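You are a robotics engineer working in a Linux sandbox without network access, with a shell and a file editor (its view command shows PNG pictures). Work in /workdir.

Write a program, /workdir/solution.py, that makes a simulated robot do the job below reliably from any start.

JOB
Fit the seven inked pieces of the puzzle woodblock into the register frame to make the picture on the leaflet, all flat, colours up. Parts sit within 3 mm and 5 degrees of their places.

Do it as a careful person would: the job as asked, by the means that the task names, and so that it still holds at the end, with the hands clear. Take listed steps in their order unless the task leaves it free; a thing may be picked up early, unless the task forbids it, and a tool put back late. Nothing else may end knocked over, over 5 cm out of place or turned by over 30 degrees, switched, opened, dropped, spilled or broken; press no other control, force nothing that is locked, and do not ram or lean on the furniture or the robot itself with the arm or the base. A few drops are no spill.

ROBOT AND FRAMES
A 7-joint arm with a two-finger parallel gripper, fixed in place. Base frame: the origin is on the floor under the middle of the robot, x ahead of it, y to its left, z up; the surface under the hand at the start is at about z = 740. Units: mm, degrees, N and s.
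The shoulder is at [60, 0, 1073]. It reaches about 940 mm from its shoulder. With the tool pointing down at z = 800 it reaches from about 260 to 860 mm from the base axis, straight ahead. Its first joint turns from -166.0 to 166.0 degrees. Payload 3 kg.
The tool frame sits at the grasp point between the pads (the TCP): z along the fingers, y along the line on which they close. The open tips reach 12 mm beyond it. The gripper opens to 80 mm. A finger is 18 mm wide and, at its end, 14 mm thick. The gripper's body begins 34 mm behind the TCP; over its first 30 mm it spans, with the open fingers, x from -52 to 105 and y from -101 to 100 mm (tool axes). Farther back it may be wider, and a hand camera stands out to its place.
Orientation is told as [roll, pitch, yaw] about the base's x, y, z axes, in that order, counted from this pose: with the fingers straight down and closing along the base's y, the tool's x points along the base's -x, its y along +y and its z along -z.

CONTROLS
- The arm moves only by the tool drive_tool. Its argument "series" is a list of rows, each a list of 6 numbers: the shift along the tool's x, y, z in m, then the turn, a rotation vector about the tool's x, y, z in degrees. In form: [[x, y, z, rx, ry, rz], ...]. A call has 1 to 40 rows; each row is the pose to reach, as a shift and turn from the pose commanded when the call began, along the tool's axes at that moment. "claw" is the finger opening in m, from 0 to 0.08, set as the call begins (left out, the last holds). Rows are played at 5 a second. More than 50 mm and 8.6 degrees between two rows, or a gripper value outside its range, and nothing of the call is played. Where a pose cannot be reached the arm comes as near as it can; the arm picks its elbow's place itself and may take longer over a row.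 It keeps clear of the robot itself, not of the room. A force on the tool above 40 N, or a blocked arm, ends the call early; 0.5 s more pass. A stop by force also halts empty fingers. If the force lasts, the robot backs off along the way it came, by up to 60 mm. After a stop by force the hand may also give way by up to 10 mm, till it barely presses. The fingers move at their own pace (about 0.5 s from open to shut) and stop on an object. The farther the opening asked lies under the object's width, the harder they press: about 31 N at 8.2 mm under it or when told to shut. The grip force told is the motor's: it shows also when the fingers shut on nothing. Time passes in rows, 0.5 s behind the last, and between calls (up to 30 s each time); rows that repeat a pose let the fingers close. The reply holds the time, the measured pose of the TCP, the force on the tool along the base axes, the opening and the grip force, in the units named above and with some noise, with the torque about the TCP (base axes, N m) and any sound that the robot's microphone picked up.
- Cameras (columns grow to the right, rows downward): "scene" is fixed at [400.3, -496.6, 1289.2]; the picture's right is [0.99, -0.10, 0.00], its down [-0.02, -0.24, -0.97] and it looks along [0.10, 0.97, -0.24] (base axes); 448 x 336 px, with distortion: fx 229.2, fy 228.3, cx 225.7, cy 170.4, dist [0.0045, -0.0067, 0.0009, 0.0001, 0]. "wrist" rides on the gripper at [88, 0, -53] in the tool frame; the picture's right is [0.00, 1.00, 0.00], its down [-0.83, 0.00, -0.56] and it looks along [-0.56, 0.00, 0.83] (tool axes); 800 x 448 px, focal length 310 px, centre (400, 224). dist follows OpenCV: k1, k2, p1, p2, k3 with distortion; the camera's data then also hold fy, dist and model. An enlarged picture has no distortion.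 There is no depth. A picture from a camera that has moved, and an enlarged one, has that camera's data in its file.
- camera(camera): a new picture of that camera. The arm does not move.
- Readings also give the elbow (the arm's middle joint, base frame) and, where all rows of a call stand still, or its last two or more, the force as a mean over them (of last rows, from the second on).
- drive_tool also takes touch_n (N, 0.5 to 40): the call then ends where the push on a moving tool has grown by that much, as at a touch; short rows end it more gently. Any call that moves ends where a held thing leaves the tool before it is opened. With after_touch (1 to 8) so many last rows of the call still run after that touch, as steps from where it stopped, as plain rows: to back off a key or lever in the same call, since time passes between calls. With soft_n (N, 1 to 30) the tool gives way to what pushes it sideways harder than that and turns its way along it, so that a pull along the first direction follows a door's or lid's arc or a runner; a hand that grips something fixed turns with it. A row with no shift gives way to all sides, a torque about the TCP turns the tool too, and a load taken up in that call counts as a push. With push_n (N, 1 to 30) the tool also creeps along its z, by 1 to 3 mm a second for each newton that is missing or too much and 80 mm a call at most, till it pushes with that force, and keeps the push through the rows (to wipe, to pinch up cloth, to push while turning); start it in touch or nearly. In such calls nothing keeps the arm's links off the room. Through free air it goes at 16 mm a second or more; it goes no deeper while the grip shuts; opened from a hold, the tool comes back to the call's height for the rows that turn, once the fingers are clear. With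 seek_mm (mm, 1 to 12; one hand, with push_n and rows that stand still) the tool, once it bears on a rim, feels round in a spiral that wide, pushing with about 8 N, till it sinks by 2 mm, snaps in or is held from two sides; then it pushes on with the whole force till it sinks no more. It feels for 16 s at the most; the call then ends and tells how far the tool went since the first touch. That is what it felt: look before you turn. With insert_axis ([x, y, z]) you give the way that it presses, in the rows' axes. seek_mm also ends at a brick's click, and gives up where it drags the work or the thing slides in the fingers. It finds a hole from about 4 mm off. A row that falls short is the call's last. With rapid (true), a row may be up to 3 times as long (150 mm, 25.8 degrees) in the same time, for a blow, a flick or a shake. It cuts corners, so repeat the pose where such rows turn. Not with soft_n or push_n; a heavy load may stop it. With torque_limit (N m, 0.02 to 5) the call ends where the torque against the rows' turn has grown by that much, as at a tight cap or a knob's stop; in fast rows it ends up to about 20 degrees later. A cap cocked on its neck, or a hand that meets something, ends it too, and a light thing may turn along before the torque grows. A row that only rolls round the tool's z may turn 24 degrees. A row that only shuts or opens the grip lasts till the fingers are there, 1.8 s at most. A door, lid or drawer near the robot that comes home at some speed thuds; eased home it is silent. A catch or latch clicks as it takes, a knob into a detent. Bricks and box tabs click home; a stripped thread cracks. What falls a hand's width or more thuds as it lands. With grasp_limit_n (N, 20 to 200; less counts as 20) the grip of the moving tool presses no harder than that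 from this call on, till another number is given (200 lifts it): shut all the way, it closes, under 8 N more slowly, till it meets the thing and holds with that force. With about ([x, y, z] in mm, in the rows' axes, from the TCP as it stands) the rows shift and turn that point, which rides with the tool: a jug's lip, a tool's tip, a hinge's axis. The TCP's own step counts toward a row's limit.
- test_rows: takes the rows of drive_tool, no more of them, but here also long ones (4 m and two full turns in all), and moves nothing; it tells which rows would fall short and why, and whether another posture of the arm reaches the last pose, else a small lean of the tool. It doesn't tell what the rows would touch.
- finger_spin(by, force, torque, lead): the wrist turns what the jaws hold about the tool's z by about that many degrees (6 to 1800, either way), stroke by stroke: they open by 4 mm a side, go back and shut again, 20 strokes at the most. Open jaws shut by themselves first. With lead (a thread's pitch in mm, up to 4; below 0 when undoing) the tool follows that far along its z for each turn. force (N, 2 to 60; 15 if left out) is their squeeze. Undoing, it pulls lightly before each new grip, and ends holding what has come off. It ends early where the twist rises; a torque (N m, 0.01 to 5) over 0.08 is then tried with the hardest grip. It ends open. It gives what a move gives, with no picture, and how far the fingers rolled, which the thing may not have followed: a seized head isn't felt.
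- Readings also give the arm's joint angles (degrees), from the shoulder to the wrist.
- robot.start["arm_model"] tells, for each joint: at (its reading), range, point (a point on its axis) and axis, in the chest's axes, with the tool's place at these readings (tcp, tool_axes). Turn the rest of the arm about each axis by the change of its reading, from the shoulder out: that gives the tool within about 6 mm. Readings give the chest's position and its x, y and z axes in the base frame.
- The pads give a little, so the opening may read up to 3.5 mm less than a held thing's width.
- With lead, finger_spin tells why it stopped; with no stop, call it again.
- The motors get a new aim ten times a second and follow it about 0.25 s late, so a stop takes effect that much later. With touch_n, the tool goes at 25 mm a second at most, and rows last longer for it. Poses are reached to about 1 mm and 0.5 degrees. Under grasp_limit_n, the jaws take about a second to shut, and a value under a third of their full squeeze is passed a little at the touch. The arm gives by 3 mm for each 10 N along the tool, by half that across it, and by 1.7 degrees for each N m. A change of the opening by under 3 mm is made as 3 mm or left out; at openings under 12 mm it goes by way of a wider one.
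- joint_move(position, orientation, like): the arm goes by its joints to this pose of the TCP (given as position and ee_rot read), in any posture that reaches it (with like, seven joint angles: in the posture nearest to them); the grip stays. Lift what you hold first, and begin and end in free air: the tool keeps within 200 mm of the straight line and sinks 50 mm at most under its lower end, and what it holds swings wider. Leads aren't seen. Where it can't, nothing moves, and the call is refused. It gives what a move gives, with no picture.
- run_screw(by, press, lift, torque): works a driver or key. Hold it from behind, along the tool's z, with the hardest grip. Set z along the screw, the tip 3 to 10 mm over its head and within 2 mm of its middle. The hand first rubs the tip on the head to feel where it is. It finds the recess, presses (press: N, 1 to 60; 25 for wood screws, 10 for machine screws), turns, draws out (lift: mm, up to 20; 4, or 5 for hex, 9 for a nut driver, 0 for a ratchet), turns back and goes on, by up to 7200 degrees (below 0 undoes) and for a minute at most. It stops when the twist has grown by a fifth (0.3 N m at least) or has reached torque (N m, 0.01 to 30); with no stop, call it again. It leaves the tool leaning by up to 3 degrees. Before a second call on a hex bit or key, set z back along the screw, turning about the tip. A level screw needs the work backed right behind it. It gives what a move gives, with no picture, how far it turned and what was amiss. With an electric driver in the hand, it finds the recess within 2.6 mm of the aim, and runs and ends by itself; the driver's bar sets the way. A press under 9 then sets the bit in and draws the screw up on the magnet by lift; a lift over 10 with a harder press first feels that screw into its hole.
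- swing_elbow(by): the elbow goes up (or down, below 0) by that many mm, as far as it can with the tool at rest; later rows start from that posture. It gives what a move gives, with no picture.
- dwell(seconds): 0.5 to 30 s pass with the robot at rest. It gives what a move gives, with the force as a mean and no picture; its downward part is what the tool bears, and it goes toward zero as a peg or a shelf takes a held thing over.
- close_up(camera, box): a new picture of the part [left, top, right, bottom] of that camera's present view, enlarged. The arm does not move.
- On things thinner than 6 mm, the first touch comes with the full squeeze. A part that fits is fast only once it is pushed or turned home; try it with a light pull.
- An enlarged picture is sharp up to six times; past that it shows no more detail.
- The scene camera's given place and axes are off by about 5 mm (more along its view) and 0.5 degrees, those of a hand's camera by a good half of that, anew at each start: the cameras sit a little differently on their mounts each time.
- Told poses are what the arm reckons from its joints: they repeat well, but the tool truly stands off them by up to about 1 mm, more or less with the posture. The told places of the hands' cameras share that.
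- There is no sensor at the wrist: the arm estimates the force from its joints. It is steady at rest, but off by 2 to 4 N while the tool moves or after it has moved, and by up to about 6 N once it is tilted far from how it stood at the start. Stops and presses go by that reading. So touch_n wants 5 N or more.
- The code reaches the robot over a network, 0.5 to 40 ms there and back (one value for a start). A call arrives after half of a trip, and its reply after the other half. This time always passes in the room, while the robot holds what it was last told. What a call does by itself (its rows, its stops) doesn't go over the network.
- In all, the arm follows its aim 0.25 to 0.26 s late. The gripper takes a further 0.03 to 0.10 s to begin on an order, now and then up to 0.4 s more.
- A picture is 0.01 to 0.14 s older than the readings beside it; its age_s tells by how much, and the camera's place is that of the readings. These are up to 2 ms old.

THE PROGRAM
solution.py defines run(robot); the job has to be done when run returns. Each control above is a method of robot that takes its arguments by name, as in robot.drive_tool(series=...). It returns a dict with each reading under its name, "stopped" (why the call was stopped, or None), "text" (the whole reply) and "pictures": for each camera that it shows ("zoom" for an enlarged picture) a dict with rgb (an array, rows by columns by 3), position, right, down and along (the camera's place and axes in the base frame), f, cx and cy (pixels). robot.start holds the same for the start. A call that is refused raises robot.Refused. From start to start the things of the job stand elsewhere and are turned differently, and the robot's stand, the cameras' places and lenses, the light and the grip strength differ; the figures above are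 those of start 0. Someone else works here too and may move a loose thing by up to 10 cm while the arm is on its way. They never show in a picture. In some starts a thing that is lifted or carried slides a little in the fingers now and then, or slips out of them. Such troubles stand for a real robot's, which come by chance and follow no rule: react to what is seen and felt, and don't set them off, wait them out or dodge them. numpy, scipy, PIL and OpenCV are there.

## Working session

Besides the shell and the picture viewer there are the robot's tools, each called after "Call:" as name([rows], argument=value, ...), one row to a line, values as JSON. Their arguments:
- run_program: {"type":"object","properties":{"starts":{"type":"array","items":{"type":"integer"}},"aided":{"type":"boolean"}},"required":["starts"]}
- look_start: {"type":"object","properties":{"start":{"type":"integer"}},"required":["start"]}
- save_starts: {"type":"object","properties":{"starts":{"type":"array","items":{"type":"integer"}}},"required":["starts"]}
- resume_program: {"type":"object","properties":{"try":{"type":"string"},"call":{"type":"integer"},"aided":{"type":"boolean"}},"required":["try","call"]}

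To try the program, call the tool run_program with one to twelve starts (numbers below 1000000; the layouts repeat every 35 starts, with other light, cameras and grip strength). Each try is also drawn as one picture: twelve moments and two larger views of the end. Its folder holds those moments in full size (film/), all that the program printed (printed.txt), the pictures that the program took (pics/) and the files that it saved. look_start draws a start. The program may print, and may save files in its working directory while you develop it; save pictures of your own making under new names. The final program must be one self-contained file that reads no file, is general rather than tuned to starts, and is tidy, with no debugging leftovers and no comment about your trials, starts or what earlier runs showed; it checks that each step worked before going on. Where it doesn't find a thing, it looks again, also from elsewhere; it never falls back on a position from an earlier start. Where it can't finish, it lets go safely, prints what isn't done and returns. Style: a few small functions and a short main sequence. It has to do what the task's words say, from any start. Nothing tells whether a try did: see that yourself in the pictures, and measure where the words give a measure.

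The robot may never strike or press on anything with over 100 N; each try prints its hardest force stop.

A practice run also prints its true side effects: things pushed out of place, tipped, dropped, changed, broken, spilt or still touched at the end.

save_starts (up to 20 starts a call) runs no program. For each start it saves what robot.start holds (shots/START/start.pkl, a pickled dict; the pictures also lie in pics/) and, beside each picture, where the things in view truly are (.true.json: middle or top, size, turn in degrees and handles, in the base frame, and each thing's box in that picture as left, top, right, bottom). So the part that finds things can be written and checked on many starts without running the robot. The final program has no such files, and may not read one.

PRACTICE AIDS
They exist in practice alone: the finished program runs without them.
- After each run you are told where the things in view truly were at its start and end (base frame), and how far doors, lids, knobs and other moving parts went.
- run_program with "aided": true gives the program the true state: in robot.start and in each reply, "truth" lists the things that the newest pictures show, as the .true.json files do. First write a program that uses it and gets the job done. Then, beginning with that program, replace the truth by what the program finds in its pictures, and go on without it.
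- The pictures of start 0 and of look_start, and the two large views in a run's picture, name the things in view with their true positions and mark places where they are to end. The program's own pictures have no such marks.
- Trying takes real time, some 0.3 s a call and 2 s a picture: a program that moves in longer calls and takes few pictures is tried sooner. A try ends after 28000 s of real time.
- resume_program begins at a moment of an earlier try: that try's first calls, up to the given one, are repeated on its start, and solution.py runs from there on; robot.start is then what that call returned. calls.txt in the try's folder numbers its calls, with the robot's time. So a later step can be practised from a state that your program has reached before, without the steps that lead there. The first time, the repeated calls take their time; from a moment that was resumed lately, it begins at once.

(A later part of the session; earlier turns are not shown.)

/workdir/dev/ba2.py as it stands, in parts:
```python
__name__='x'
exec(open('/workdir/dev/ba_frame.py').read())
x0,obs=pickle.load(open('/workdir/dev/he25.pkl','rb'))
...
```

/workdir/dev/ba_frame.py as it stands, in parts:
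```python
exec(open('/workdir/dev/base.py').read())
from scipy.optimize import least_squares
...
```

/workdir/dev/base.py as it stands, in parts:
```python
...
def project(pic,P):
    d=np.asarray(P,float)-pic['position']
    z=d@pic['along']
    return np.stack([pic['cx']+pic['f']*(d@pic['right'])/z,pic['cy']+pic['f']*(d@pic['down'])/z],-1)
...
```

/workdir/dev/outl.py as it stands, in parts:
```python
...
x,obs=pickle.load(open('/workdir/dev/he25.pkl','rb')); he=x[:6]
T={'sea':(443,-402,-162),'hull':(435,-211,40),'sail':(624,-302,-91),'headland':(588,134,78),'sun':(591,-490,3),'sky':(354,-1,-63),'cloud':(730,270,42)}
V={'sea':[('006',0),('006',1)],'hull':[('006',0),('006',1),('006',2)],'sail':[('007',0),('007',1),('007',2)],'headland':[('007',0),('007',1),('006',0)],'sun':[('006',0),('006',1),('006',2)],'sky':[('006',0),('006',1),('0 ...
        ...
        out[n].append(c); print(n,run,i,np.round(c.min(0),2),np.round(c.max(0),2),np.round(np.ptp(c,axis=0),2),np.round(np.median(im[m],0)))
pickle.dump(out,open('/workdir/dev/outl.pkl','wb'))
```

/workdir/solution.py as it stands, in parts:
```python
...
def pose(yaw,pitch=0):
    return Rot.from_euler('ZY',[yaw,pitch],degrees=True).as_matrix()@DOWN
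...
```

```bash
cd /workdir; cat > dev/assem.py <<'E'
__name__='x'
exec(open('/workdir/dev/ba_frame.py').read())
from scipy.spatial import cKDTree
O=pickle.load(open('/workdir/dev/outl.pkl','rb'))
def tf(c,q):
    a=np.radians(q[2]); return c@np.array([[np.cos(a),np.sin(a)],[-np.sin(a),np.cos(a)]])+q[:2]
def ccw(c):
    return c if np.sum(c[:,0]*np.roll(c[:,1],-1)-c[:,1]*np.roll(c[:,0],-1))>0 else c[::-1]
def nrm(c,k=4):
    t=np.roll(c,-k,0)-np.roll(c,k,0); t/=np.linalg.norm(t,axis=1)[:,None]; return np.c_[t[:,1],-t[:,0]]
C={}
for n,cs in O.items():
    cs=[ccw(c) for c in cs[:2 if n=='cloud' else 3]]
    base=cs[0]; nb=nrm(base); offs=[np.zeros(len(base))]
    for c in cs[1:]:
        def res(q):
            p=tf(c,q); _,j=cKDTree(p).query(base); return ((p[j]-base)*nb).sum(1)
        r=least_squares(res,[0,0,0.],loss='soft_l1',f_scale=.1,diff_step=None); offs.append(r.fun); print(n,np.round(r.x,2),np.round(np.percentile(r.fun,[5,50,95]),2))
    C[n]=base+nb*ndi.median_filter(np.median(offs,0),5,mode='wrap')[:,None]
Q={'sea':[0,-41.5,0],'hull':[-26,-22,0],'sail':[-24,26,0],'headland':[45.5,-6,0],'sun':[37,19,0],'sky':[37,25.5,0],'cloud':[-53.5,17.5,0]}
N=list(C); W,H=84.75,62.38
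q=np.array([Q[n] for n in N],float)
for it in range(40):
    P=[tf(C[n],q[i]) for i,n in enumerate(N)]; Nn=[nrm(p) for p in P]; A=[];b=[];tag=[]
    def J(i,p,n):
        r=np.zeros((len(p),23)); r[:,3*i:3*i+2]=n; d=p-q[i,:2]; r[:,3*i+2]=np.radians(1)*(d[:,0]*n[:,1]-d[:,1]*n[:,0]); return r
    lim=6 if it<15 else 1.5
    for i in range(7):
        for j in range(i+1,7):
            d,k=cKDTree(P[j]).query(P[i]); ok=(d<lim)&((Nn[i]*Nn[j][k]).sum(1)<(-.9 if it<15 else -.985))
            if ok.sum()<15: continue
            n=Nn[i][ok]; g=((P[j][k]-P[i])[ok]*n).sum(1); r=J(i,P[i][ok],n)-J(j,P[j][k][ok],n); r[:,21]=1; A.append(r); b.append(g); tag.append((N[i],N[j]))
        for n,w in (([1,0],W),([-1,0],W),([0,1],H),([0,-1],H)):
            n=np.array(n,float); g=w-P[i]@n; ok=(abs(g)<lim)&(Nn[i]@n>.995)
            if ok.sum()<15: continue
            r=J(i,P[i][ok],np.tile(n,(ok.sum(),1))); r[:,22 if n[0] else 22]=1; A.append(r); b.append(g[ok]); tag.append((N[i],tuple(n)))
    s=np.linalg.lstsq(np.vstack(A),np.concatenate(b),rcond=None)[0]; q+=s[:21].reshape(7,3)*.7
print(np.round(q,2),s[21:])
for t,g in zip(tag,b): print(t,len(g),np.round(np.percentile(g,[10,50,90]),2))
im=np.full((1100,1450,3),255,np.uint8); S=8
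f=lambda p:np.round((p*[1,-1]*S+[725,550])*16).astype(np.int32)
cv2.polylines(im,[f(np.array([[W,H],[-W,H],[-W,-H],[W,-H]]))],True,(0,0,0),1,cv2.LINE_AA,4)
for p,c,n in zip(P,[(200,0,0),(0,0,200),(0,150,150),(0,150,0),(0,140,255),(200,100,255),(150,0,150)],N):
    cv2.polylines(im,[f(p)],True,c,1,cv2.LINE_AA,4); print(n,np.round(np.ptp(p,axis=0),2),np.round((p.min(0)+p.max(0))/2,2))
for v in range(-80,81,10):
    cv2.putText(im,str(v),tuple(int(k) for k in f(np.array([v-1.5,-65.5]))//16),0,.5,(0,0,0))
    if abs(v)<65: cv2.putText(im,str(v),tuple(int(k) for k in f(np.array([-90.,v]))//16),0,.5,(0,0,0))
cv2.imwrite('/workdir/dev/v.png',im); pickle.dump(dict(zip(N,P)),open('/workdir/dev/assem.pkl','wb'))
E
python3 dev/assem.py
```

```text
sea [ 0.11  0.09 -0.14] [0.03 0.15 0.32]
hull [-0.38 -0.2  -0.31] [-0.22 -0.01  0.18]
hull [-0.02 -0.17 -0.08] [-0.1   0.01  0.09]
sail [ 0.02 -0.1  -0.11] [0.03 0.06 0.1 ]
sail [ 0.26  0.01 -0.02] [-0.01  0.03  0.08]
headland [ 0.16 -0.37 -0.2 ] [-0.03  0.19  0.48]
headland [-0.13 -0.23 -0.03] [-0.1  -0.    0.11]
sun [ 0.07 -0.06 -0.07] [-0.07 -0.02  0.02]
sun [ 0.21  0.19 -0.06] [-0.01  0.04  0.09]
sky [ 0.46 -0.07  0.04] [-0.09 -0.02  0.08]
sky [ 0.14 -0.01 -0.  ] [-0.09  0.03  0.15]
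cloud [-0.21 -0.11 -0.07] [-0.16 -0.02  0.2 ]
[[-4.000e-01 -4.201e+01 -4.600e-01]
 [-2.645e+01 -2.313e+01 -3.400e-01]
 [-2.889e+01  2.617e+01 -9.000e-02]
 [ 4.567e+01 -4.720e+00  3.500e-01]
 [ 4.486e+01  2.158e+01 -4.000e-02]
 [ 3.685e+01  2.544e+01 -4.800e-01]
 [-5.343e+01  1.775e+01  1.800e-01]] [0.85676681 0.32891331]
('sea', 'hull') 347 [0.75 0.82 0.96]
('sea', 'headland') 372 [0.83 0.88 0.96]
('sea', 'cloud') 103 [1.   1.03 1.1 ]
('sea', (np.float64(1.0), np.float64(0.0))) 160 [0.25 0.27 0.3 ]
('sea', (np.float64(-1.0), np.float64(0.0))) 155 [0.26 0.29 0.33]
('sea', (np.float64(0.0), np.float64(-1.0))) 827 [0.29 0.36 0.42]
('hull', 'sail') 254 [0.76 0.81 0.89]
('hull', 'headland') 24 [0.88 0.92 0.93]
('hull', 'sky') 28 [0.77 0.82 0.83]
('hull', 'cloud') 62 [0.75 0.84 0.97]
('sail', 'sky') 345 [0.78 0.81 0.85]
('sail', 'cloud') 341 [0.76 0.8  0.87]
('sail', (np.float64(0.0), np.float64(1.0))) 29 [0.25 0.26 0.27]
('headland', 'sun') 138 [0.84 0.92 0.96]
('headland', 'sky') 182 [0.81 0.88 0.96]
('headland', (np.float64(1.0), np.float64(0.0))) 192 [0.32 0.37 0.4 ]
('sun', 'sky') 415 [0.8  0.87 0.94]
('sky', (np.float64(1.0), np.float64(0.0))) 201 [0.21 0.24 0.26]
('sky', (np.float64(0.0), np.float64(1.0))) 457 [0.32 0.35 0.37]
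('cloud', (np.float64(-1.0), np.float64(0.0))) 394 [0.14 0.33 0.39]
('cloud', (np.float64(0.0), np.float64(1.0))) 289 [0.35 0.38 0.42]
sea [169.01  40.35] [  0.   -41.98]
hull [70.9  23.95] [-27.68 -23.48]
sail [53.75 72.94] [-28.57  25.66]
headland [77.73 43.8 ] [45.59 -5.3 ]
sun [41.96 38.15] [44.06 21.39]
sky [95.03 72.92] [37.04 25.62]
cloud [61.78 89.18] [-53.86  17.48]
```

View /workdir/dev/v.png

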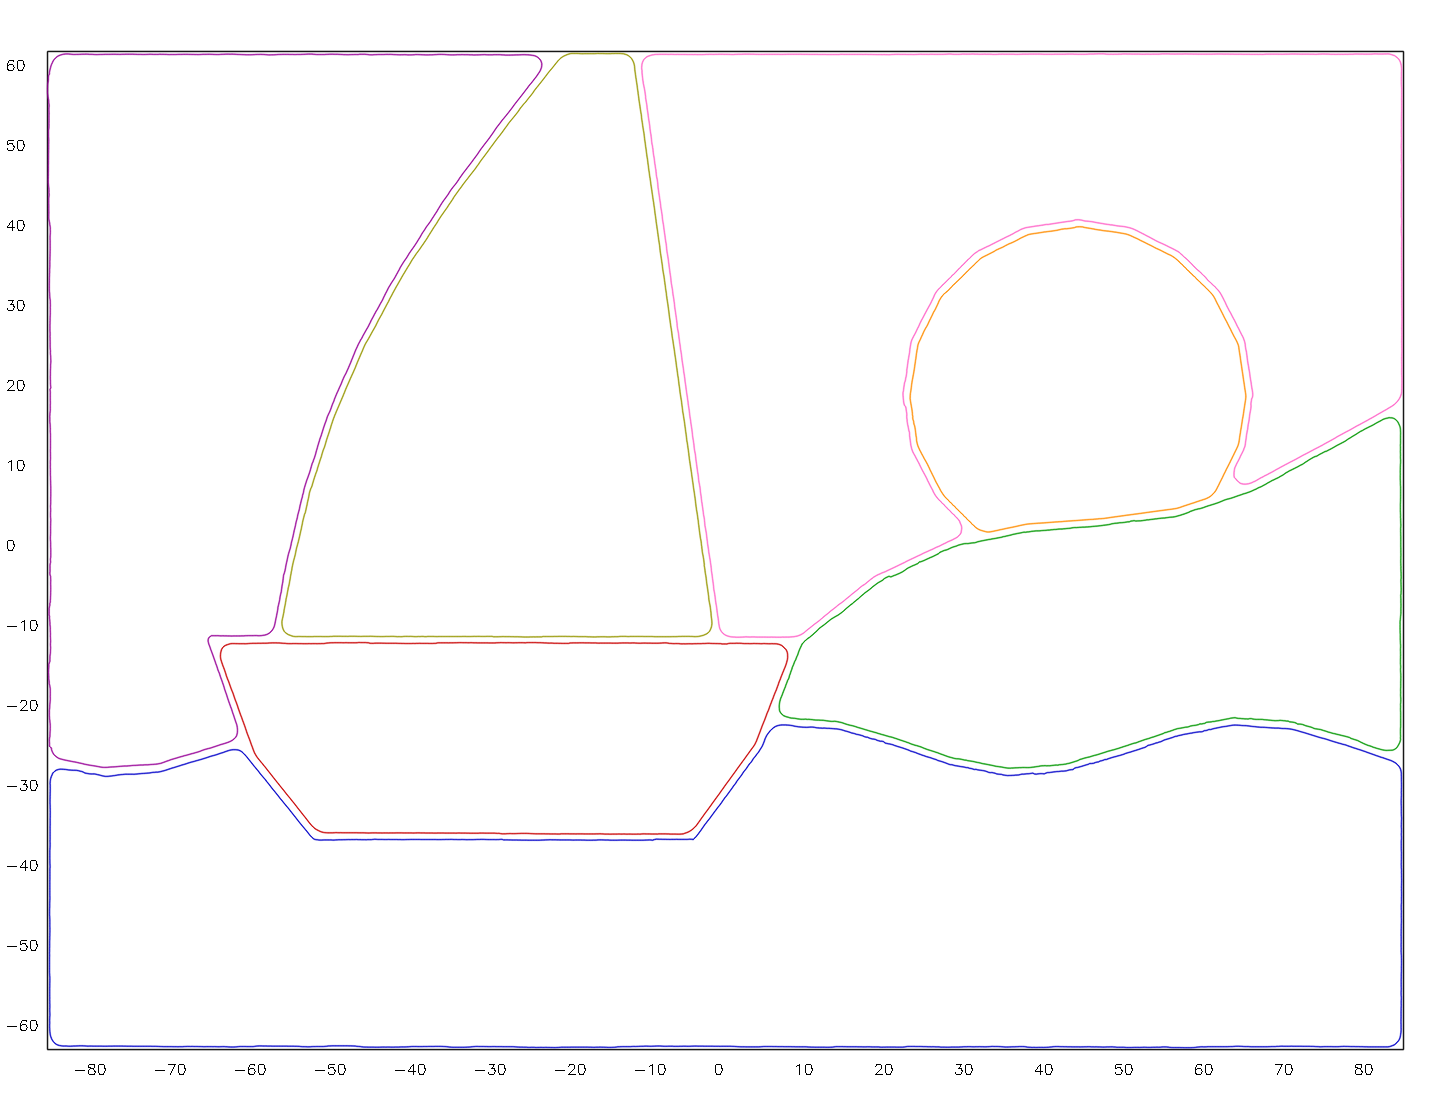

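```bash
cd /workdir
python3 -c "
import cv2,numpy as np,pickle
d=pickle.load(open('shots/31/start.pkl','rb'))['pictures']
cv2.imwrite('dev/v.png',np.hstack([cv2.resize(d['scene']['rgb'][:,:,::-1],(800,600),interpolation=cv2.INTER_CUBIC),cv2.copyMakeBorder(d['wrist']['rgb'][:,:,::-1],76,76,0,0,0)]))"
```

```text
(no output)
```

View /workdir/dev/v.png

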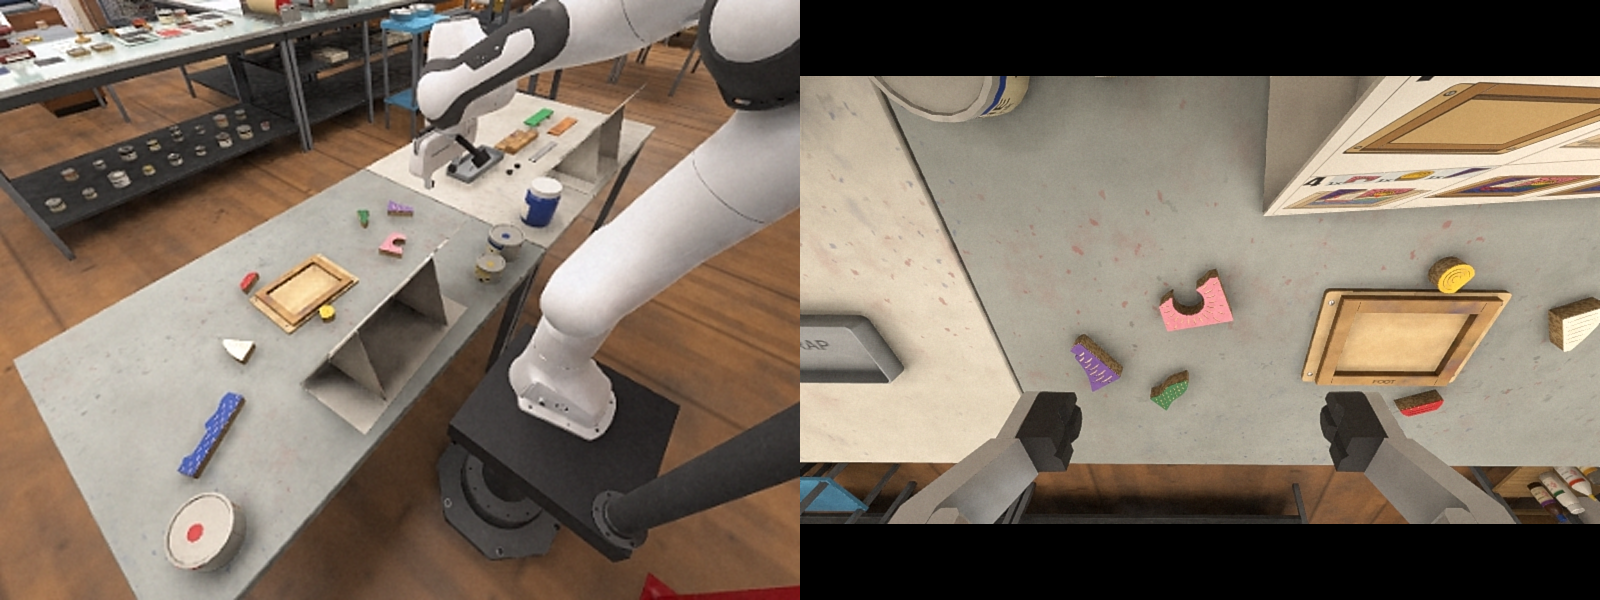

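```bash
cd /workdir; cat > dev/survey_prog.py <<'E'
import numpy as np, cv2, pickle
from scipy.spatial.transform import Rotation
DOWN=np.diag([-1.,1.,-1.])
def axes(pose): return Rotation.from_euler('ZYX',pose[3:],degrees=True).as_matrix()@DOWN
class Arm:
    def __init__(s,robot):
        s.robot=robot; s.reply=robot.start; s.aim=np.r_[s.reply['position'],s.reply['ee_rot'][::-1]]
    def move(s,goal,step=45,**k):
        goal=np.array(goal,float); n=int(max(1,np.ceil(np.linalg.norm(goal[:3]-s.aim[:3])/step),np.ceil(np.linalg.norm(goal[3:]-s.aim[3:])/8)))
        A=axes(s.aim)
        rows=[[*(A.T@(p[:3]-s.aim[:3])/1000),*Rotation.from_matrix(A.T@axes(p)).as_rotvec(degrees=True)] for p in np.linspace(s.aim,goal,n+1)[1:]]
        s.reply=s.robot.drive_tool(series=np.array(rows+rows[-1:]*2).tolist(),**k); s.aim=goal
        if np.linalg.norm(goal[:3]-s.reply['position'])>3: print('SHORT',goal,s.reply['text'])
def run(robot):
    a=Arm(robot); out=[]
    st=lambda az:[60+430*np.cos(np.radians(az)),430*np.sin(np.radians(az)),1130,az,8,0]
    a.move([*a.aim[:2],1130,0,0,0])
    az0=np.degrees(np.arctan2(a.aim[1],a.aim[0]-60))
    a.move(st(az0))
    S=[-64,-32,0,32,64][::1 if az0<0 else -1]
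    if abs(S[0]-az0)>35: a.move(st((S[0]+az0)/2))
    for az in S:
        a.move(st(az)); r=robot.camera(camera='wrist'); out.append((r['pictures']['wrist'],r.get('truth')))
        print(az,a.reply['elbow'],a.reply['joint angles'])
    pickle.dump(out,open('survey.pkl','wb'))
E
cp dev/survey_prog.py solution.py
```

```text
(no output)
```

Call:
run_program(starts=[31], aided=true)

```text
start 31: the program ran to its end; ended at 15 s after 13 calls; force stops 0; side effects: none; picture: runs/008_start31/film.png
truly, at the start (base frame, mm): sea piece middle [517.0, 538.0, 752.0], turned -66.0 degrees; hull piece middle [828.0, 243.0, 752.0], turned 115.0 degrees; sail piece middle [655.0, 396.0, 752.0], turned -64.0 degrees; headland piece middle [790.0, -177.0, 752.0], turned -51.0 degrees; sun piece middle [570.0, 181.0, 752.0], turned 144.0 degrees; sky piece middle [611.0, -143.0, 752.0], turned -78.0 degrees; cloud piece middle [730.0, -309.0, 752.0], turned -56.0 degrees; relief ink tin middle [328.0, -218.0, 767.0], turned 112.0 degrees; relief ink tin middle [347.0, -339.0, 775.0], turned 96.0 degrees; leaflet middle [389.0, 141.0, 873.0], turned 93.0 degrees
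truly, at the end (base frame, mm): sea piece middle [517.0, 538.0, 752.0], turned -66.0 degrees; hull piece middle [828.0, 243.0, 752.0], turned 115.0 degrees; sail piece middle [655.0, 396.0, 752.0], turned -64.0 degrees; sun piece middle [570.0, 181.0, 752.0], turned 144.0 degrees; leaflet middle [389.0, 141.0, 873.0], turned 93.0 degrees; relief ink tin middle [358.0, 631.0, 775.0], turned 90.0 degrees
-64 [-1.0, -14.1, 1392.7] [-29.5, -21.0, -30.6, 127.2, -9.7, 79.3, 8.9]
-32 [30.0, -15.9, 1397.9] [-14.1, -18.5, -15.9, 127.3, -4.7, 78.6, 4.4]
0 [43.0, -2.1, 1398.8] [1.0, -17.7, -0.8, 127.4, -0.4, 78.4, 0.5]
32 [32.1, 13.0, 1397.8] [16.3, -18.3, 14.0, 127.5, 4.1, 78.3, -3.5]
64 [4.0, 10.8, 1395.1] [32.0, -20.3, 28.3, 127.3, 9.0, 79.0, -8.2]
```

```bash
cd /workdir; sed -i "/print(az,a.reply/d" dev/survey_prog.py; cp dev/survey_prog.py solution.py
```

```text
(no output)
```

Call:
run_program(starts=[0,1,2,5,6,9,10,13,16,24,28], aided=true)

```text
start 0: the program ran to its end; ended at 15 s after 12 calls; force stops 0; side effects: none; picture: runs/009_start0/film.png
truly, at the start (base frame, mm): sea piece middle [519.0, 252.0, 752.0], turned 51.0 degrees; hull piece middle [151.0, 408.0, 752.0], turned -141.0 degrees; sail piece middle [631.0, 380.0, 752.0], turned 50.0 degrees; headland piece middle [141.0, 625.0, 752.0], turned 144.0 degrees; sun piece middle [789.0, 328.0, 752.0], turned -119.0 degrees; sky piece middle [149.0, 786.0, 752.0], turned 144.0 degrees; cloud piece middle [277.0, 690.0, 752.0], turned 74.0 degrees
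truly, at the end (base frame, mm): sea piece middle [519.0, 252.0, 752.0], turned 51.0 degrees; hull piece middle [151.0, 408.0, 752.0], turned -141.0 degrees; sail piece middle [631.0, 380.0, 752.0], turned 50.0 degrees; headland piece middle [141.0, 625.0, 752.0], turned 144.0 degrees; sun piece middle [789.0, 328.0, 752.0], turned -119.0 degrees; sky piece middle [149.0, 786.0, 752.0], turned 144.0 degrees; cloud piece middle [277.0, 690.0, 752.0], turned 74.0 degrees

start 1: the program ran to its end; ended at 15 s after 13 calls; force stops 0; side effects: none; picture: runs/009_start1/film.png
truly, at the start (base frame, mm): sea piece middle [600.0, 150.0, 752.0], turned -6.0 degrees; hull piece middle [391.0, 665.0, 752.0], turned -90.0 degrees; sail piece middle [813.0, 190.0, 752.0], turned -145.0 degrees; headland piece middle [286.0, 723.0, 752.0], turned -37.0 degrees; sun piece middle [805.0, 287.0, 752.0], turned -97.0 degrees; sky piece middle [502.0, 727.0, 752.0], turned 105.0 degrees; cloud piece middle [414.0, 438.0, 752.0], turned -83.0 degrees
truly, at the end (base frame, mm): sea piece middle [600.0, 150.0, 752.0], turned -6.0 degrees; hull piece middle [391.0, 665.0, 752.0], turned -90.0 degrees; sail piece middle [813.0, 190.0, 752.0], turned -145.0 degrees; headland piece middle [286.0, 723.0, 752.0], turned -37.0 degrees; sun piece middle [805.0, 287.0, 752.0], turned -97.0 degrees; sky piece middle [502.0, 727.0, 752.0], turned 105.0 degrees; cloud piece middle [414.0, 438.0, 752.0], turned -83.0 degrees

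start 2: the program ran to its end; ended at 15 s after 13 calls; force stops 0; side effects: none; picture: runs/009_start2/film.png
truly, at the start (base frame, mm): sea piece middle [720.0, -43.0, 752.0], turned -6.0 degrees; hull piece middle [422.0, 218.0, 752.0], turned -17.0 degrees; sail piece middle [387.0, 103.0, 752.0], turned -26.0 degrees; headland piece middle [478.0, 553.0, 752.0], turned -121.0 degrees; sun piece middle [828.0, -151.0, 752.0], turned 44.0 degrees; sky piece middle [611.0, 414.0, 752.0], turned 35.0 degrees; cloud piece middle [677.0, 644.0, 752.0], turned 85.0 degrees
truly, at the end (base frame, mm): sea piece middle [720.0, -43.0, 752.0], turned -6.0 degrees; hull piece middle [422.0, 218.0, 752.0], turned -17.0 degrees; sail piece middle [387.0, 103.0, 752.0], turned -26.0 degrees; headland piece middle [478.0, 553.0, 752.0], turned -121.0 degrees; sun piece middle [828.0, -151.0, 752.0], turned 44.0 degrees; sky piece middle [611.0, 414.0, 752.0], turned 35.0 degrees; cloud piece middle [677.0, 644.0, 752.0], turned 85.0 degrees

start 5: the program ran to its end; ended at 17 s after 13 calls; force stops 0; side effects: none; picture: runs/009_start5/film.png
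truly, at the start (base frame, mm): sea piece middle [294.0, -413.0, 752.0], turned -27.0 degrees; hull piece middle [494.0, -477.0, 752.0], turned 111.0 degrees; sail piece middle [433.0, -780.0, 752.0], turned -153.0 degrees; headland piece middle [467.0, -369.0, 752.0], turned 41.0 degrees; sun piece middle [175.0, -640.0, 752.0], turned -55.0 degrees; sky piece middle [577.0, -562.0, 752.0], turned -158.0 degrees; cloud piece middle [605.0, -367.0, 752.0], turned -162.0 degrees
truly, at the end (base frame, mm): sea piece middle [294.0, -413.0, 752.0], turned -27.0 degrees; hull piece middle [494.0, -477.0, 752.0], turned 111.0 degrees; sail piece middle [433.0, -780.0, 752.0], turned -153.0 degrees; headland piece middle [467.0, -369.0, 752.0], turned 41.0 degrees; sun piece middle [175.0, -640.0, 752.0], turned -55.0 degrees; sky piece middle [577.0, -562.0, 752.0], turned -158.0 degrees; cloud piece middle [605.0, -367.0, 752.0], turned -162.0 degrees

start 6: the program ran to its end; ended at 15 s after 13 calls; force stops 0; side effects: none; picture: runs/009_start6/film.png
truly, at the start (base frame, mm): sea piece middle [407.0, -171.0, 752.0], turned 158.0 degrees; hull piece middle [448.0, 54.0, 752.0], turned -115.0 degrees; sail piece middle [773.0, -257.0, 752.0], turned -165.0 degrees; headland piece middle [543.0, 331.0, 752.0], turned 152.0 degrees; sun piece middle [673.0, -187.0, 752.0], turned 45.0 degrees; sky piece middle [738.0, 37.0, 752.0], turned 94.0 degrees; cloud piece middle [689.0, 418.0, 752.0], turned -143.0 degrees
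truly, at the end (base frame, mm): sea piece middle [407.0, -171.0, 752.0], turned 158.0 degrees; sail piece middle [773.0, -257.0, 752.0], turned -165.0 degrees; sun piece middle [673.0, -187.0, 752.0], turned 45.0 degrees; sky piece middle [738.0, 37.0, 752.0], turned 94.0 degrees; cloud piece middle [689.0, 418.0, 752.0], turned -143.0 degrees

start 9: the program ran to its end; ended at 14 s after 12 calls; force stops 0; side effects: none; picture: runs/009_start9/film.png
truly, at the start (base frame, mm): sea piece middle [414.0, -281.0, 752.0], turned -113.0 degrees; hull piece middle [539.0, 155.0, 752.0], turned -1.0 degrees; sail piece middle [792.0, -100.0, 752.0], turned -57.0 degrees; headland piece middle [474.0, 13.0, 752.0], turned 135.0 degrees; sun piece middle [763.0, -289.0, 752.0], turned 115.0 degrees; sky piece middle [620.0, 300.0, 752.0], turned -85.0 degrees
truly, at the end (base frame, mm): hull piece middle [539.0, 155.0, 752.0], turned -1.0 degrees; sky piece middle [620.0, 300.0, 752.0], turned -85.0 degrees; cloud piece middle [750.0, 113.0, 752.0], turned -95.0 degrees

start 10: the program ran to its end; ended at 14 s after 12 calls; force stops 0; side effects: none; picture: runs/009_start10/film.png
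truly, at the start (base frame, mm): sea piece middle [522.0, 222.0, 752.0], turned 162.0 degrees; sail piece middle [817.0, 183.0, 752.0], turned 153.0 degrees; sun piece middle [648.0, 261.0, 752.0], turned -64.0 degrees; sky piece middle [477.0, 737.0, 752.0], turned 146.0 degrees
truly, at the end (base frame, mm):

start 13: the program ran to its end; ended at 14 s after 12 calls; force stops 0; side effects: none; picture: runs/009_start13/film.png
truly, at the start (base frame, mm): sea piece middle [716.0, -165.0, 752.0], turned 38.0 degrees; hull piece middle [485.0, 108.0, 752.0], turned -2.0 degrees; sail piece middle [437.0, -2.0, 752.0], turned 30.0 degrees; headland piece middle [618.0, 240.0, 752.0], turned 168.0 degrees; sun piece middle [553.0, -226.0, 752.0], turned 44.0 degrees; sky piece middle [637.0, 384.0, 752.0], turned 138.0 degrees; cloud piece middle [893.0, 274.0, 752.0], turned -46.0 degrees
truly, at the end (base frame, mm): sea piece middle [716.0, -165.0, 752.0], turned 38.0 degrees; hull piece middle [485.0, 108.0, 752.0], turned -2.0 degrees; sail piece middle [437.0, -2.0, 752.0], turned 30.0 degrees; headland piece middle [618.0, 240.0, 752.0], turned 168.0 degrees; sun piece middle [553.0, -226.0, 752.0], turned 44.0 degrees; sky piece middle [637.0, 384.0, 752.0], turned 138.0 degrees; cloud piece middle [893.0, 274.0, 752.0], turned -46.0 degrees

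start 16: the program ran to its end; ended at 15 s after 13 calls; force stops 0; side effects: none; picture: runs/009_start16/film.png
truly, at the start (base frame, mm): sea piece middle [654.0, 294.0, 752.0], turned 23.0 degrees; hull piece middle [304.0, 549.0, 752.0], turned -56.0 degrees; sail piece middle [363.0, 362.0, 752.0], turned -90.0 degrees; headland piece middle [432.0, 629.0, 752.0], turned -111.0 degrees; sun piece middle [647.0, 487.0, 752.0], turned 90.0 degrees; sky piece middle [365.0, 702.0, 752.0], turned -143.0 degrees; cloud piece middle [471.0, 781.0, 752.0], turned 162.0 degrees
truly, at the end (base frame, mm): sea piece middle [654.0, 294.0, 752.0], turned 23.0 degrees; hull piece middle [304.0, 549.0, 752.0], turned -56.0 degrees; sail piece middle [363.0, 362.0, 752.0], turned -90.0 degrees; headland piece middle [432.0, 629.0, 752.0], turned -111.0 degrees; sun piece middle [647.0, 487.0, 752.0], turned 90.0 degrees; sky piece middle [365.0, 702.0, 752.0], turned -143.0 degrees; cloud piece middle [471.0, 781.0, 752.0], turned 162.0 degrees

start 24: the program ran to its end; ended at 16 s after 13 calls; force stops 0; side effects: none; picture: runs/009_start24/film.png
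truly, at the start (base frame, mm): sea piece middle [371.0, 206.0, 752.0], turned -65.0 degrees; hull piece middle [402.0, 609.0, 752.0], turned 128.0 degrees; sail piece middle [658.0, 217.0, 752.0], turned -144.0 degrees; headland piece middle [406.0, 727.0, 752.0], turned -102.0 degrees; sun piece middle [368.0, 362.0, 752.0], turned -61.0 degrees; sky piece middle [577.0, 609.0, 752.0], turned 145.0 degrees; cloud piece middle [328.0, 558.0, 752.0], turned 93.0 degrees
truly, at the end (base frame, mm): sea piece middle [371.0, 206.0, 752.0], turned -65.0 degrees; hull piece middle [402.0, 609.0, 752.0], turned 128.0 degrees; sail piece middle [658.0, 217.0, 752.0], turned -144.0 degrees; headland piece middle [406.0, 727.0, 752.0], turned -102.0 degrees; sun piece middle [368.0, 362.0, 752.0], turned -61.0 degrees; sky piece middle [577.0, 609.0, 752.0], turned 145.0 degrees; cloud piece middle [328.0, 558.0, 752.0], turned 93.0 degrees

start 28: the program ran to its end; ended at 16 s after 12 calls; force stops 0; side effects: none; picture: runs/009_start28/film.png
truly, at the start (base frame, mm): sea piece middle [189.0, -808.0, 752.0], turned 113.0 degrees; hull piece middle [531.0, -244.0, 752.0], turned 52.0 degrees; sail piece middle [221.0, -436.0, 752.0], turned 144.0 degrees; headland piece middle [336.0, -289.0, 752.0], turned -2.0 degrees; sun piece middle [385.0, -673.0, 752.0], turned -24.0 degrees; sky piece middle [618.0, -343.0, 752.0], turned 45.0 degrees; cloud piece middle [460.0, -130.0, 752.0], turned 101.0 degrees
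truly, at the end (base frame, mm): sea piece middle [189.0, -808.0, 752.0], turned 113.0 degrees; hull piece middle [531.0, -244.0, 752.0], turned 52.0 degrees; sail piece middle [221.0, -436.0, 752.0], turned 144.0 degrees; headland piece middle [336.0, -289.0, 752.0], turned -2.0 degrees; sun piece middle [385.0, -673.0, 752.0], turned -24.0 degrees; sky piece middle [618.0, -343.0, 752.0], turned 45.0 degrees; cloud piece middle [460.0, -130.0, 752.0], turned 101.0 degrees
```

```bash
cd /workdir; cat > dev/mosaic.py <<'E'
exec(open('/workdir/dev/base.py').read())
import glob,sys
def surveys():
    out={}
    for f in sorted(glob.glob('/workdir/runs/*/survey.pkl')): out[int(f.split('start')[1].split('/')[0])]=f
    return out
xs=np.arange(0,1100,3.); ys=np.arange(-1000,1000,3.)
X,Y=np.meshgrid(xs,ys,indexing='ij')
def top(p,z):
    P=np.stack([X,Y,np.full_like(X,z)],-1); uv=(project(p,P)-.5).astype(np.float32); uv[((P-p['position'])@p['along'])<50]=-9
    return cv2.remap(p['rgb'].astype(np.float32),uv[...,0],uv[...,1],cv2.INTER_LINEAR,borderValue=(np.nan,)*3)
ims=[]
for s,f in sorted(surveys().items()):
    d=pickle.load(open(f,'rb'))
    az=np.arctan2(Y,X-60); T=np.array([top(p,750) for p,_ in d]); w=np.array([abs(az-np.arctan2(p['position'][1],p['position'][0]-60)) for p,_ in d])
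    im=np.nan_to_num(np.take_along_axis(T,w.argmin(0)[None,...,None],0)[0])[::-1,::-1,::-1].astype(np.uint8).copy()
    cv2.putText(im,str(s),(5,25),0,1,(0,255,255),2); ims.append(im)
cv2.imwrite('/workdir/dev/v.png',np.vstack([np.hstack(ims[i*3:i*3+3]) for i in range(4)]))
E
python3 dev/mosaic.py
```

```text
(no output)
```

View /workdir/dev/v.png

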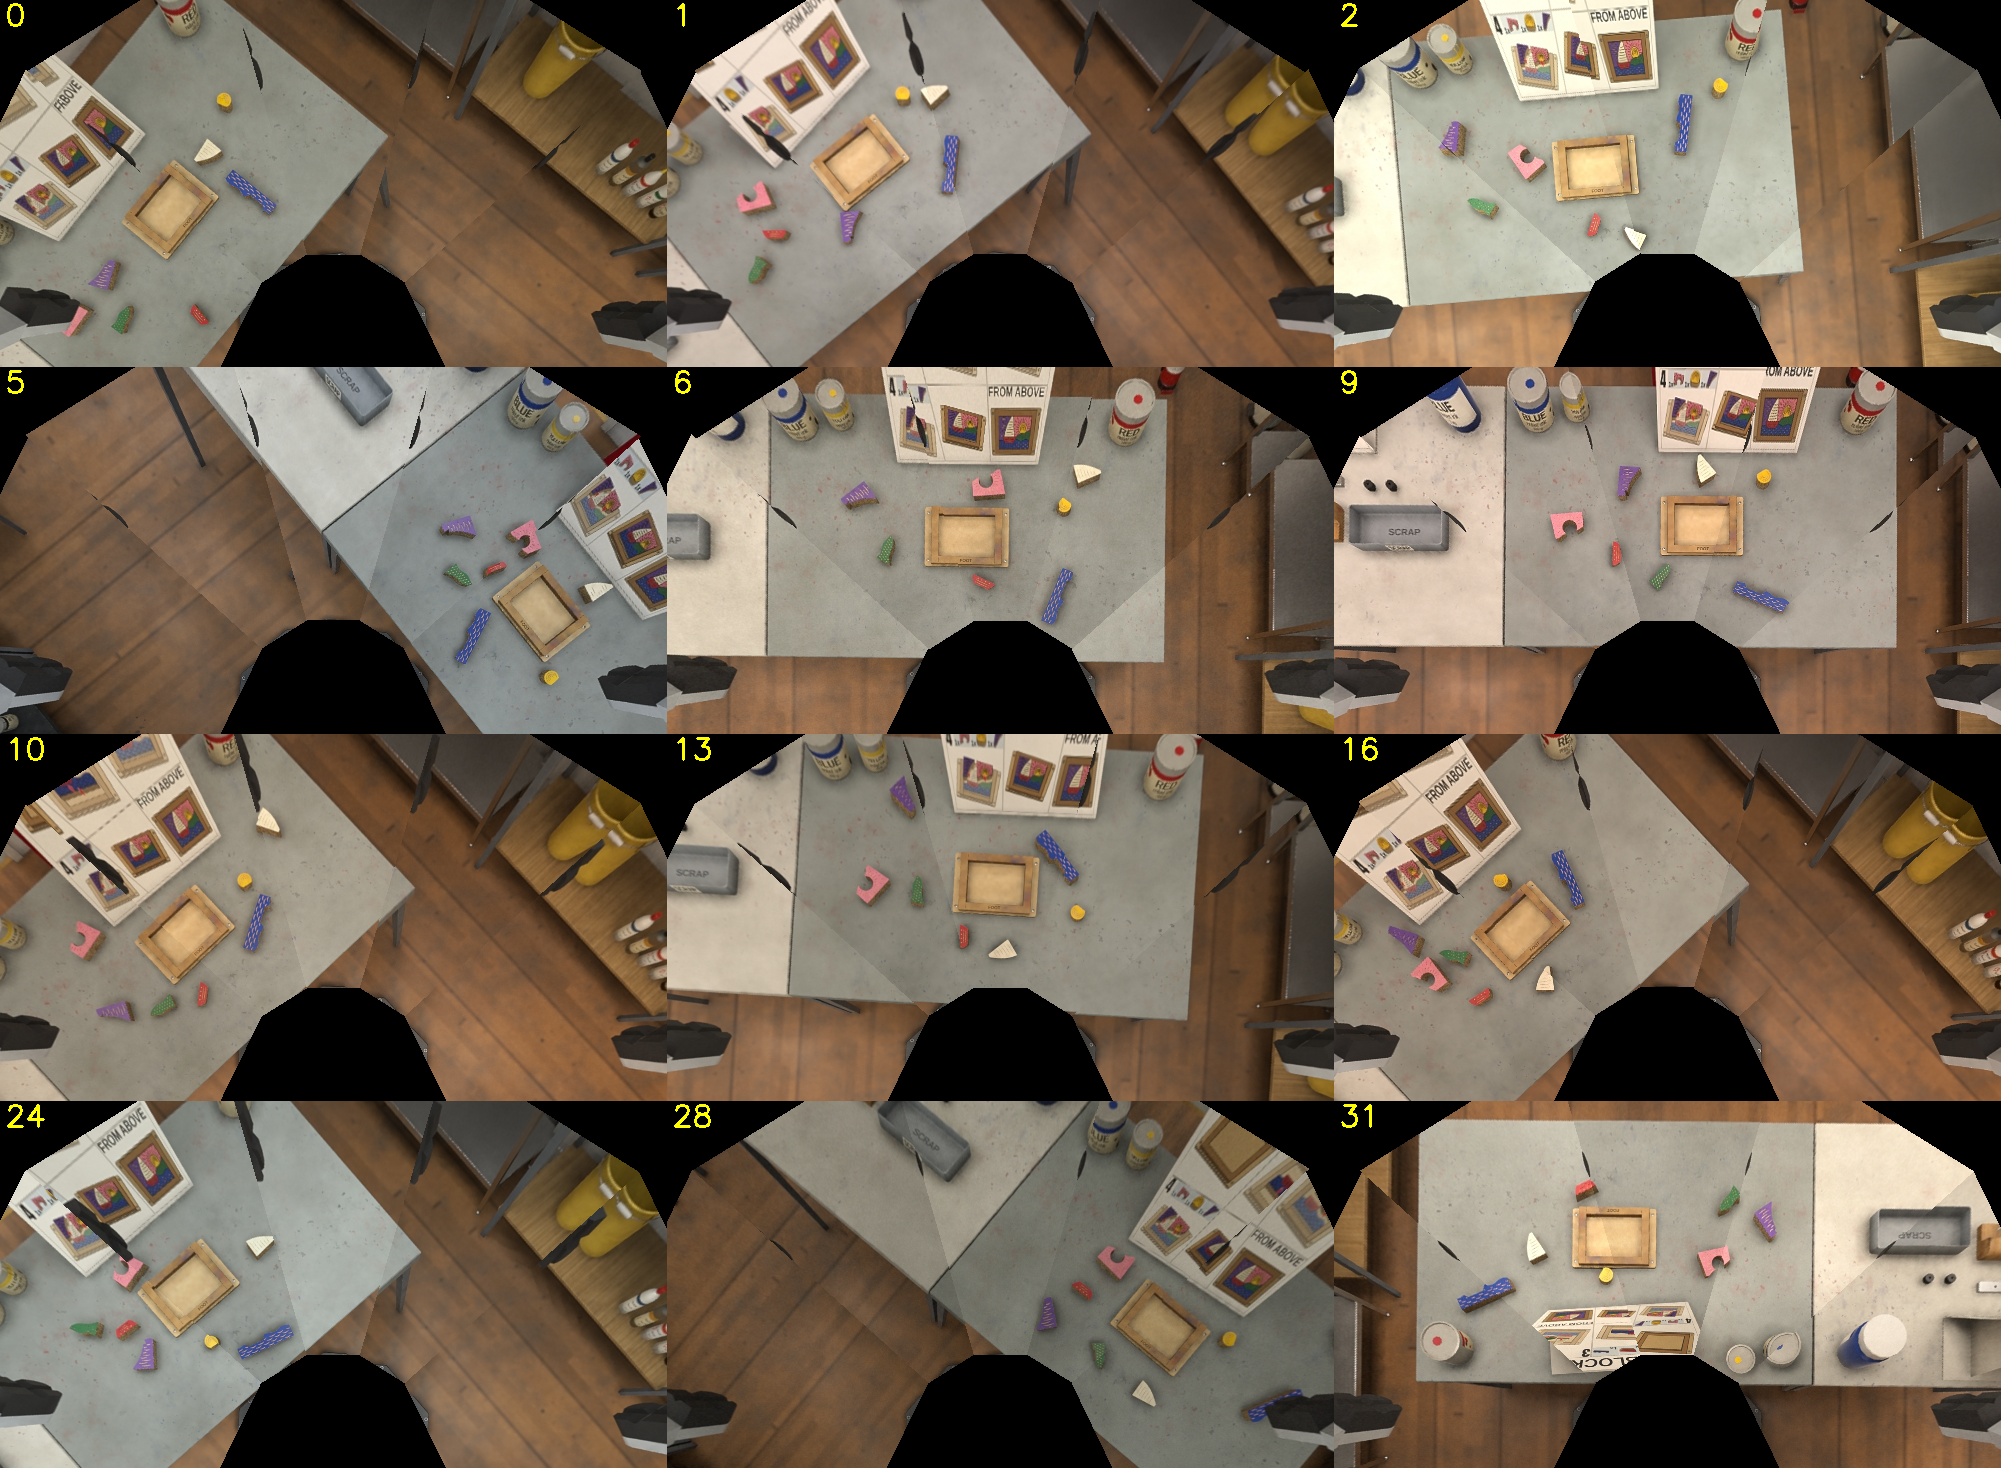

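```bash
cd /workdir
cat > dev/stats.py <<'E'
__name__='x'
exec(open('/workdir/dev/ba_frame.py').read())
import glob
A=pickle.load(open('/workdir/dev/assem.pkl','rb'))
poly={}
for n,c in A.items():
    c=ndi.gaussian_filter1d(c,1.0,axis=0,mode='wrap')
    k=np.argmax(-c[:,0]-c[:,1]); c=np.roll(c,-k,0)
    p=cv2.approxPolyDP(c.astype(np.float32),.13,True)[:,0]; poly[n]=p
    m=cv2.moments(p); print(n,len(p),'com',round(m['m10']/m['m00'],1),round(m['m01']/m['m00'],1),'area',round(m['m00']))
    print('   ',' '.join(f'{x:.1f},{y:.1f}' for x,y in p))
pickle.dump(poly,open('/workdir/dev/poly.pkl','wb'))
S={n:[] for n in list(A)+['table']}
for f in sorted(glob.glob('/workdir/runs/*/survey.pkl')):
    for p,tr in pickle.load(open(f,'rb')):
        for t in tr:
            n=t['name'].split()[0]
            if n not in A: continue
            c=A[n]-(A[n].min(0)+A[n].max(0))/2; a=np.radians(t['yaw']); c=c@np.array([[np.cos(a),np.sin(a)],[-np.sin(a),np.cos(a)]])+t['centre'][:2]
            uv=project(p,np.c_[c,np.full(len(c),763)])
            if (uv<10).any() or (uv>[790,300]).any(): continue
            m=cv2.fillPoly(np.zeros((448,800),np.uint8),[uv.astype(np.int32)],1)
            ring=cv2.dilate(m,np.ones((81,81)))&~cv2.dilate(m,np.ones((41,41))); m=cv2.erode(m,np.ones((3,3)))
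            if m.sum()<20: continue
            px=p['rgb'][ring>0].astype(float); px=px[np.ptp(px,axis=1)<.25*px.max(1)]
            tab=np.median(px,0); ink=np.median(p['rgb'][m>0],0); S['table'].append(tab)
            S[n].append(cv2.cvtColor(np.float32([[np.clip(ink/tab*.5,0,1)]]),cv2.COLOR_RGB2Lab)[0,0])
for n,v in S.items(): print(n,len(v),*[np.round(np.percentile(v,q,axis=0)) for q in (0,5,50,95,100)])
E
python3 dev/stats.py
```

```text
sea 48 com 4.2 -45.0 area 5607
    -84.4,-60.6 -84.2,-61.2 -83.7,-61.7 -82.1,-62.0 -47.5,-61.9 -44.3,-62.1 -21.5,-62.1 -8.5,-61.9 57.7,-62.1 63.9,-62.0 83.0,-62.0 83.6,-61.8 84.1,-61.3 84.4,-60.0 84.4,-27.6 84.0,-26.8 83.0,-26.2 77.6,-24.3 70.1,-22.3 63.9,-21.8 62.1,-22.1 56.2,-23.3 49.6,-25.5 43.2,-27.4 39.9,-27.9 35.5,-28.1 27.9,-26.7 20.9,-24.3 14.3,-22.4 7.1,-21.8 6.2,-22.0 5.4,-22.7 4.1,-25.3 -3.4,-35.4 -4.0,-36.0 -10.7,-36.2 -50.5,-36.2 -51.4,-36.1 -51.9,-35.7 -59.9,-25.8 -60.9,-25.0 -62.2,-25.0 -71.0,-27.7 -77.3,-28.2 -81.1,-27.5 -83.2,-27.4 -84.0,-27.8 -84.4,-29.1
hull 17 com -27.8 -22.7 area 1463
    -63.1,-13.2 -58.8,-25.5 -51.9,-34.2 -50.7,-35.1 -49.5,-35.3 -6.1,-35.5 -4.9,-35.3 -3.7,-34.4 3.6,-24.4 7.5,-14.4 7.8,-13.2 7.6,-12.6 7.2,-12.0 6.0,-11.7 -45.6,-11.5 -61.6,-11.6 -62.9,-12.2
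sail 22 com -25.9 18.0 area 2614
    -54.8,-10.4 -54.0,-10.7 -3.8,-10.8 -2.6,-10.5 -1.9,-9.9 -1.7,-9.1 -11.4,60.5 -11.7,61.3 -12.1,61.8 -13.2,62.1 -19.2,62.1 -20.0,61.9 -20.8,61.4 -27.0,53.5 -33.6,44.7 -40.2,34.5 -45.2,25.5 -49.2,15.9 -52.0,7.3 -54.1,-1.9 -55.4,-8.9 -55.2,-9.9
headland 34 com 51.4 -9.4 area 2060
    6.8,-20.2 7.3,-20.6 8.2,-20.9 14.4,-21.5 21.1,-23.4 28.3,-25.9 35.3,-27.2 37.9,-27.1 42.7,-26.6 56.3,-22.3 63.5,-20.9 70.9,-21.5 77.8,-23.3 81.7,-24.8 83.5,-24.9 84.1,-24.4 84.4,-23.4 84.4,14.8 84.2,15.7 83.5,16.5 82.4,16.4 66.1,7.6 56.5,4.3 46.7,3.1 37.1,2.2 29.5,0.8 27.0,-0.2 21.7,-2.9 19.8,-3.5 11.8,-9.7 9.9,-11.3 9.2,-12.5 6.9,-18.4 6.7,-19.4
sun 23 com 43.9 20.9 area 1258
    27.3,6.9 31.2,2.9 31.9,2.6 32.9,2.3 37.7,3.3 47.3,4.0 56.1,5.2 60.6,6.8 61.4,7.7 64.1,13.1 65.0,19.2 64.0,25.8 60.8,32.0 56.9,35.9 55.7,36.9 50.3,39.5 44.6,40.4 37.8,39.5 31.8,36.4 26.8,31.4 24.1,25.8 23.1,19.0 24.0,13.4
sky 42 com 33.1 36.0 area 4058
    -0.3,-10.3 0.4,-10.7 1.3,-10.8 7.7,-10.8 9.2,-10.6 18.7,-3.2 28.4,1.3 29.3,2.0 29.5,2.8 29.2,3.7 26.2,6.9 23.2,13.0 22.2,19.6 23.2,26.0 26.1,31.9 26.8,32.9 31.3,37.2 37.3,40.3 44.1,41.3 50.7,40.3 56.7,37.3 61.5,32.6 64.8,26.4 65.9,19.7 64.9,13.2 63.6,10.0 63.7,9.1 64.3,8.5 65.2,8.3 66.2,8.7 83.6,18.3 84.4,19.4 84.5,21.0 84.5,60.0 84.1,61.4 83.0,62.0 -8.0,62.0 -9.2,61.9 -10.0,61.6 -10.5,60.6 -10.3,58.8 -0.8,-9.5
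cloud 42 com -63.8 25.8 area 3317
    -83.6,-25.8 -82.6,-26.2 -77.8,-27.1 -71.2,-26.7 -62.4,-24.1 -61.3,-23.4 -61.0,-22.7 -61.1,-21.7 -64.6,-11.7 -64.6,-10.9 -64.0,-10.7 -57.8,-10.6 -57.0,-10.3 -56.5,-9.7 -55.2,-3.1 -52.6,8.1 -49.8,16.7 -46.1,25.3 -40.6,35.5 -35.5,43.3 -28.5,53.0 -23.3,59.8 -23.0,60.9 -23.5,61.6 -25.1,62.0 -82.3,62.1 -83.3,61.8 -84.0,61.2 -84.5,60.0 -84.7,57.8 -84.6,55.6 -84.7,46.4 -84.4,40.0 -84.5,33.0 -84.3,23.8 -84.4,-4.8 -84.5,-7.6 -84.4,-12.2 -84.6,-15.2 -84.4,-17.6 -84.5,-24.3 -84.1,-25.3
sea 22 [ 29.  11. -41.] [ 29.  12. -39.] [ 31.  15. -35.] [ 34.  17. -29.] [ 36.  17. -27.]
hull 23 [35. 30. 15.] [36. 31. 16.] [39. 36. 20.] [44. 39. 23.] [46. 42. 25.]
sail 17 [75. -6.  2.] [75. -4.  3.] [78.  1.  8.] [81.  3. 10.] [82.  3. 10.]
headland 22 [ 36. -22.   9.] [ 37. -22.  10.] [ 40. -18.  13.] [ 44. -14.  14.] [ 45. -13.  15.]
sun 24 [62. -8. 41.] [63. -6. 45.] [65.  2. 56.] [67.  4. 61.] [68.  5. 64.]
sky 17 [53. 20. -0.] [55. 20.  0.] [57. 30.  3.] [59. 33.  5.] [59. 33.  5.]
cloud 18 [ 35.  18. -30.] [ 35.  20. -30.] [ 38.  22. -25.] [ 42.  25. -21.] [ 44.  25. -21.]
table 143 [104. 104.  95.] [112. 113. 104.] [154. 150. 138.] [187. 182. 166.] [202. 204. 187.]
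```

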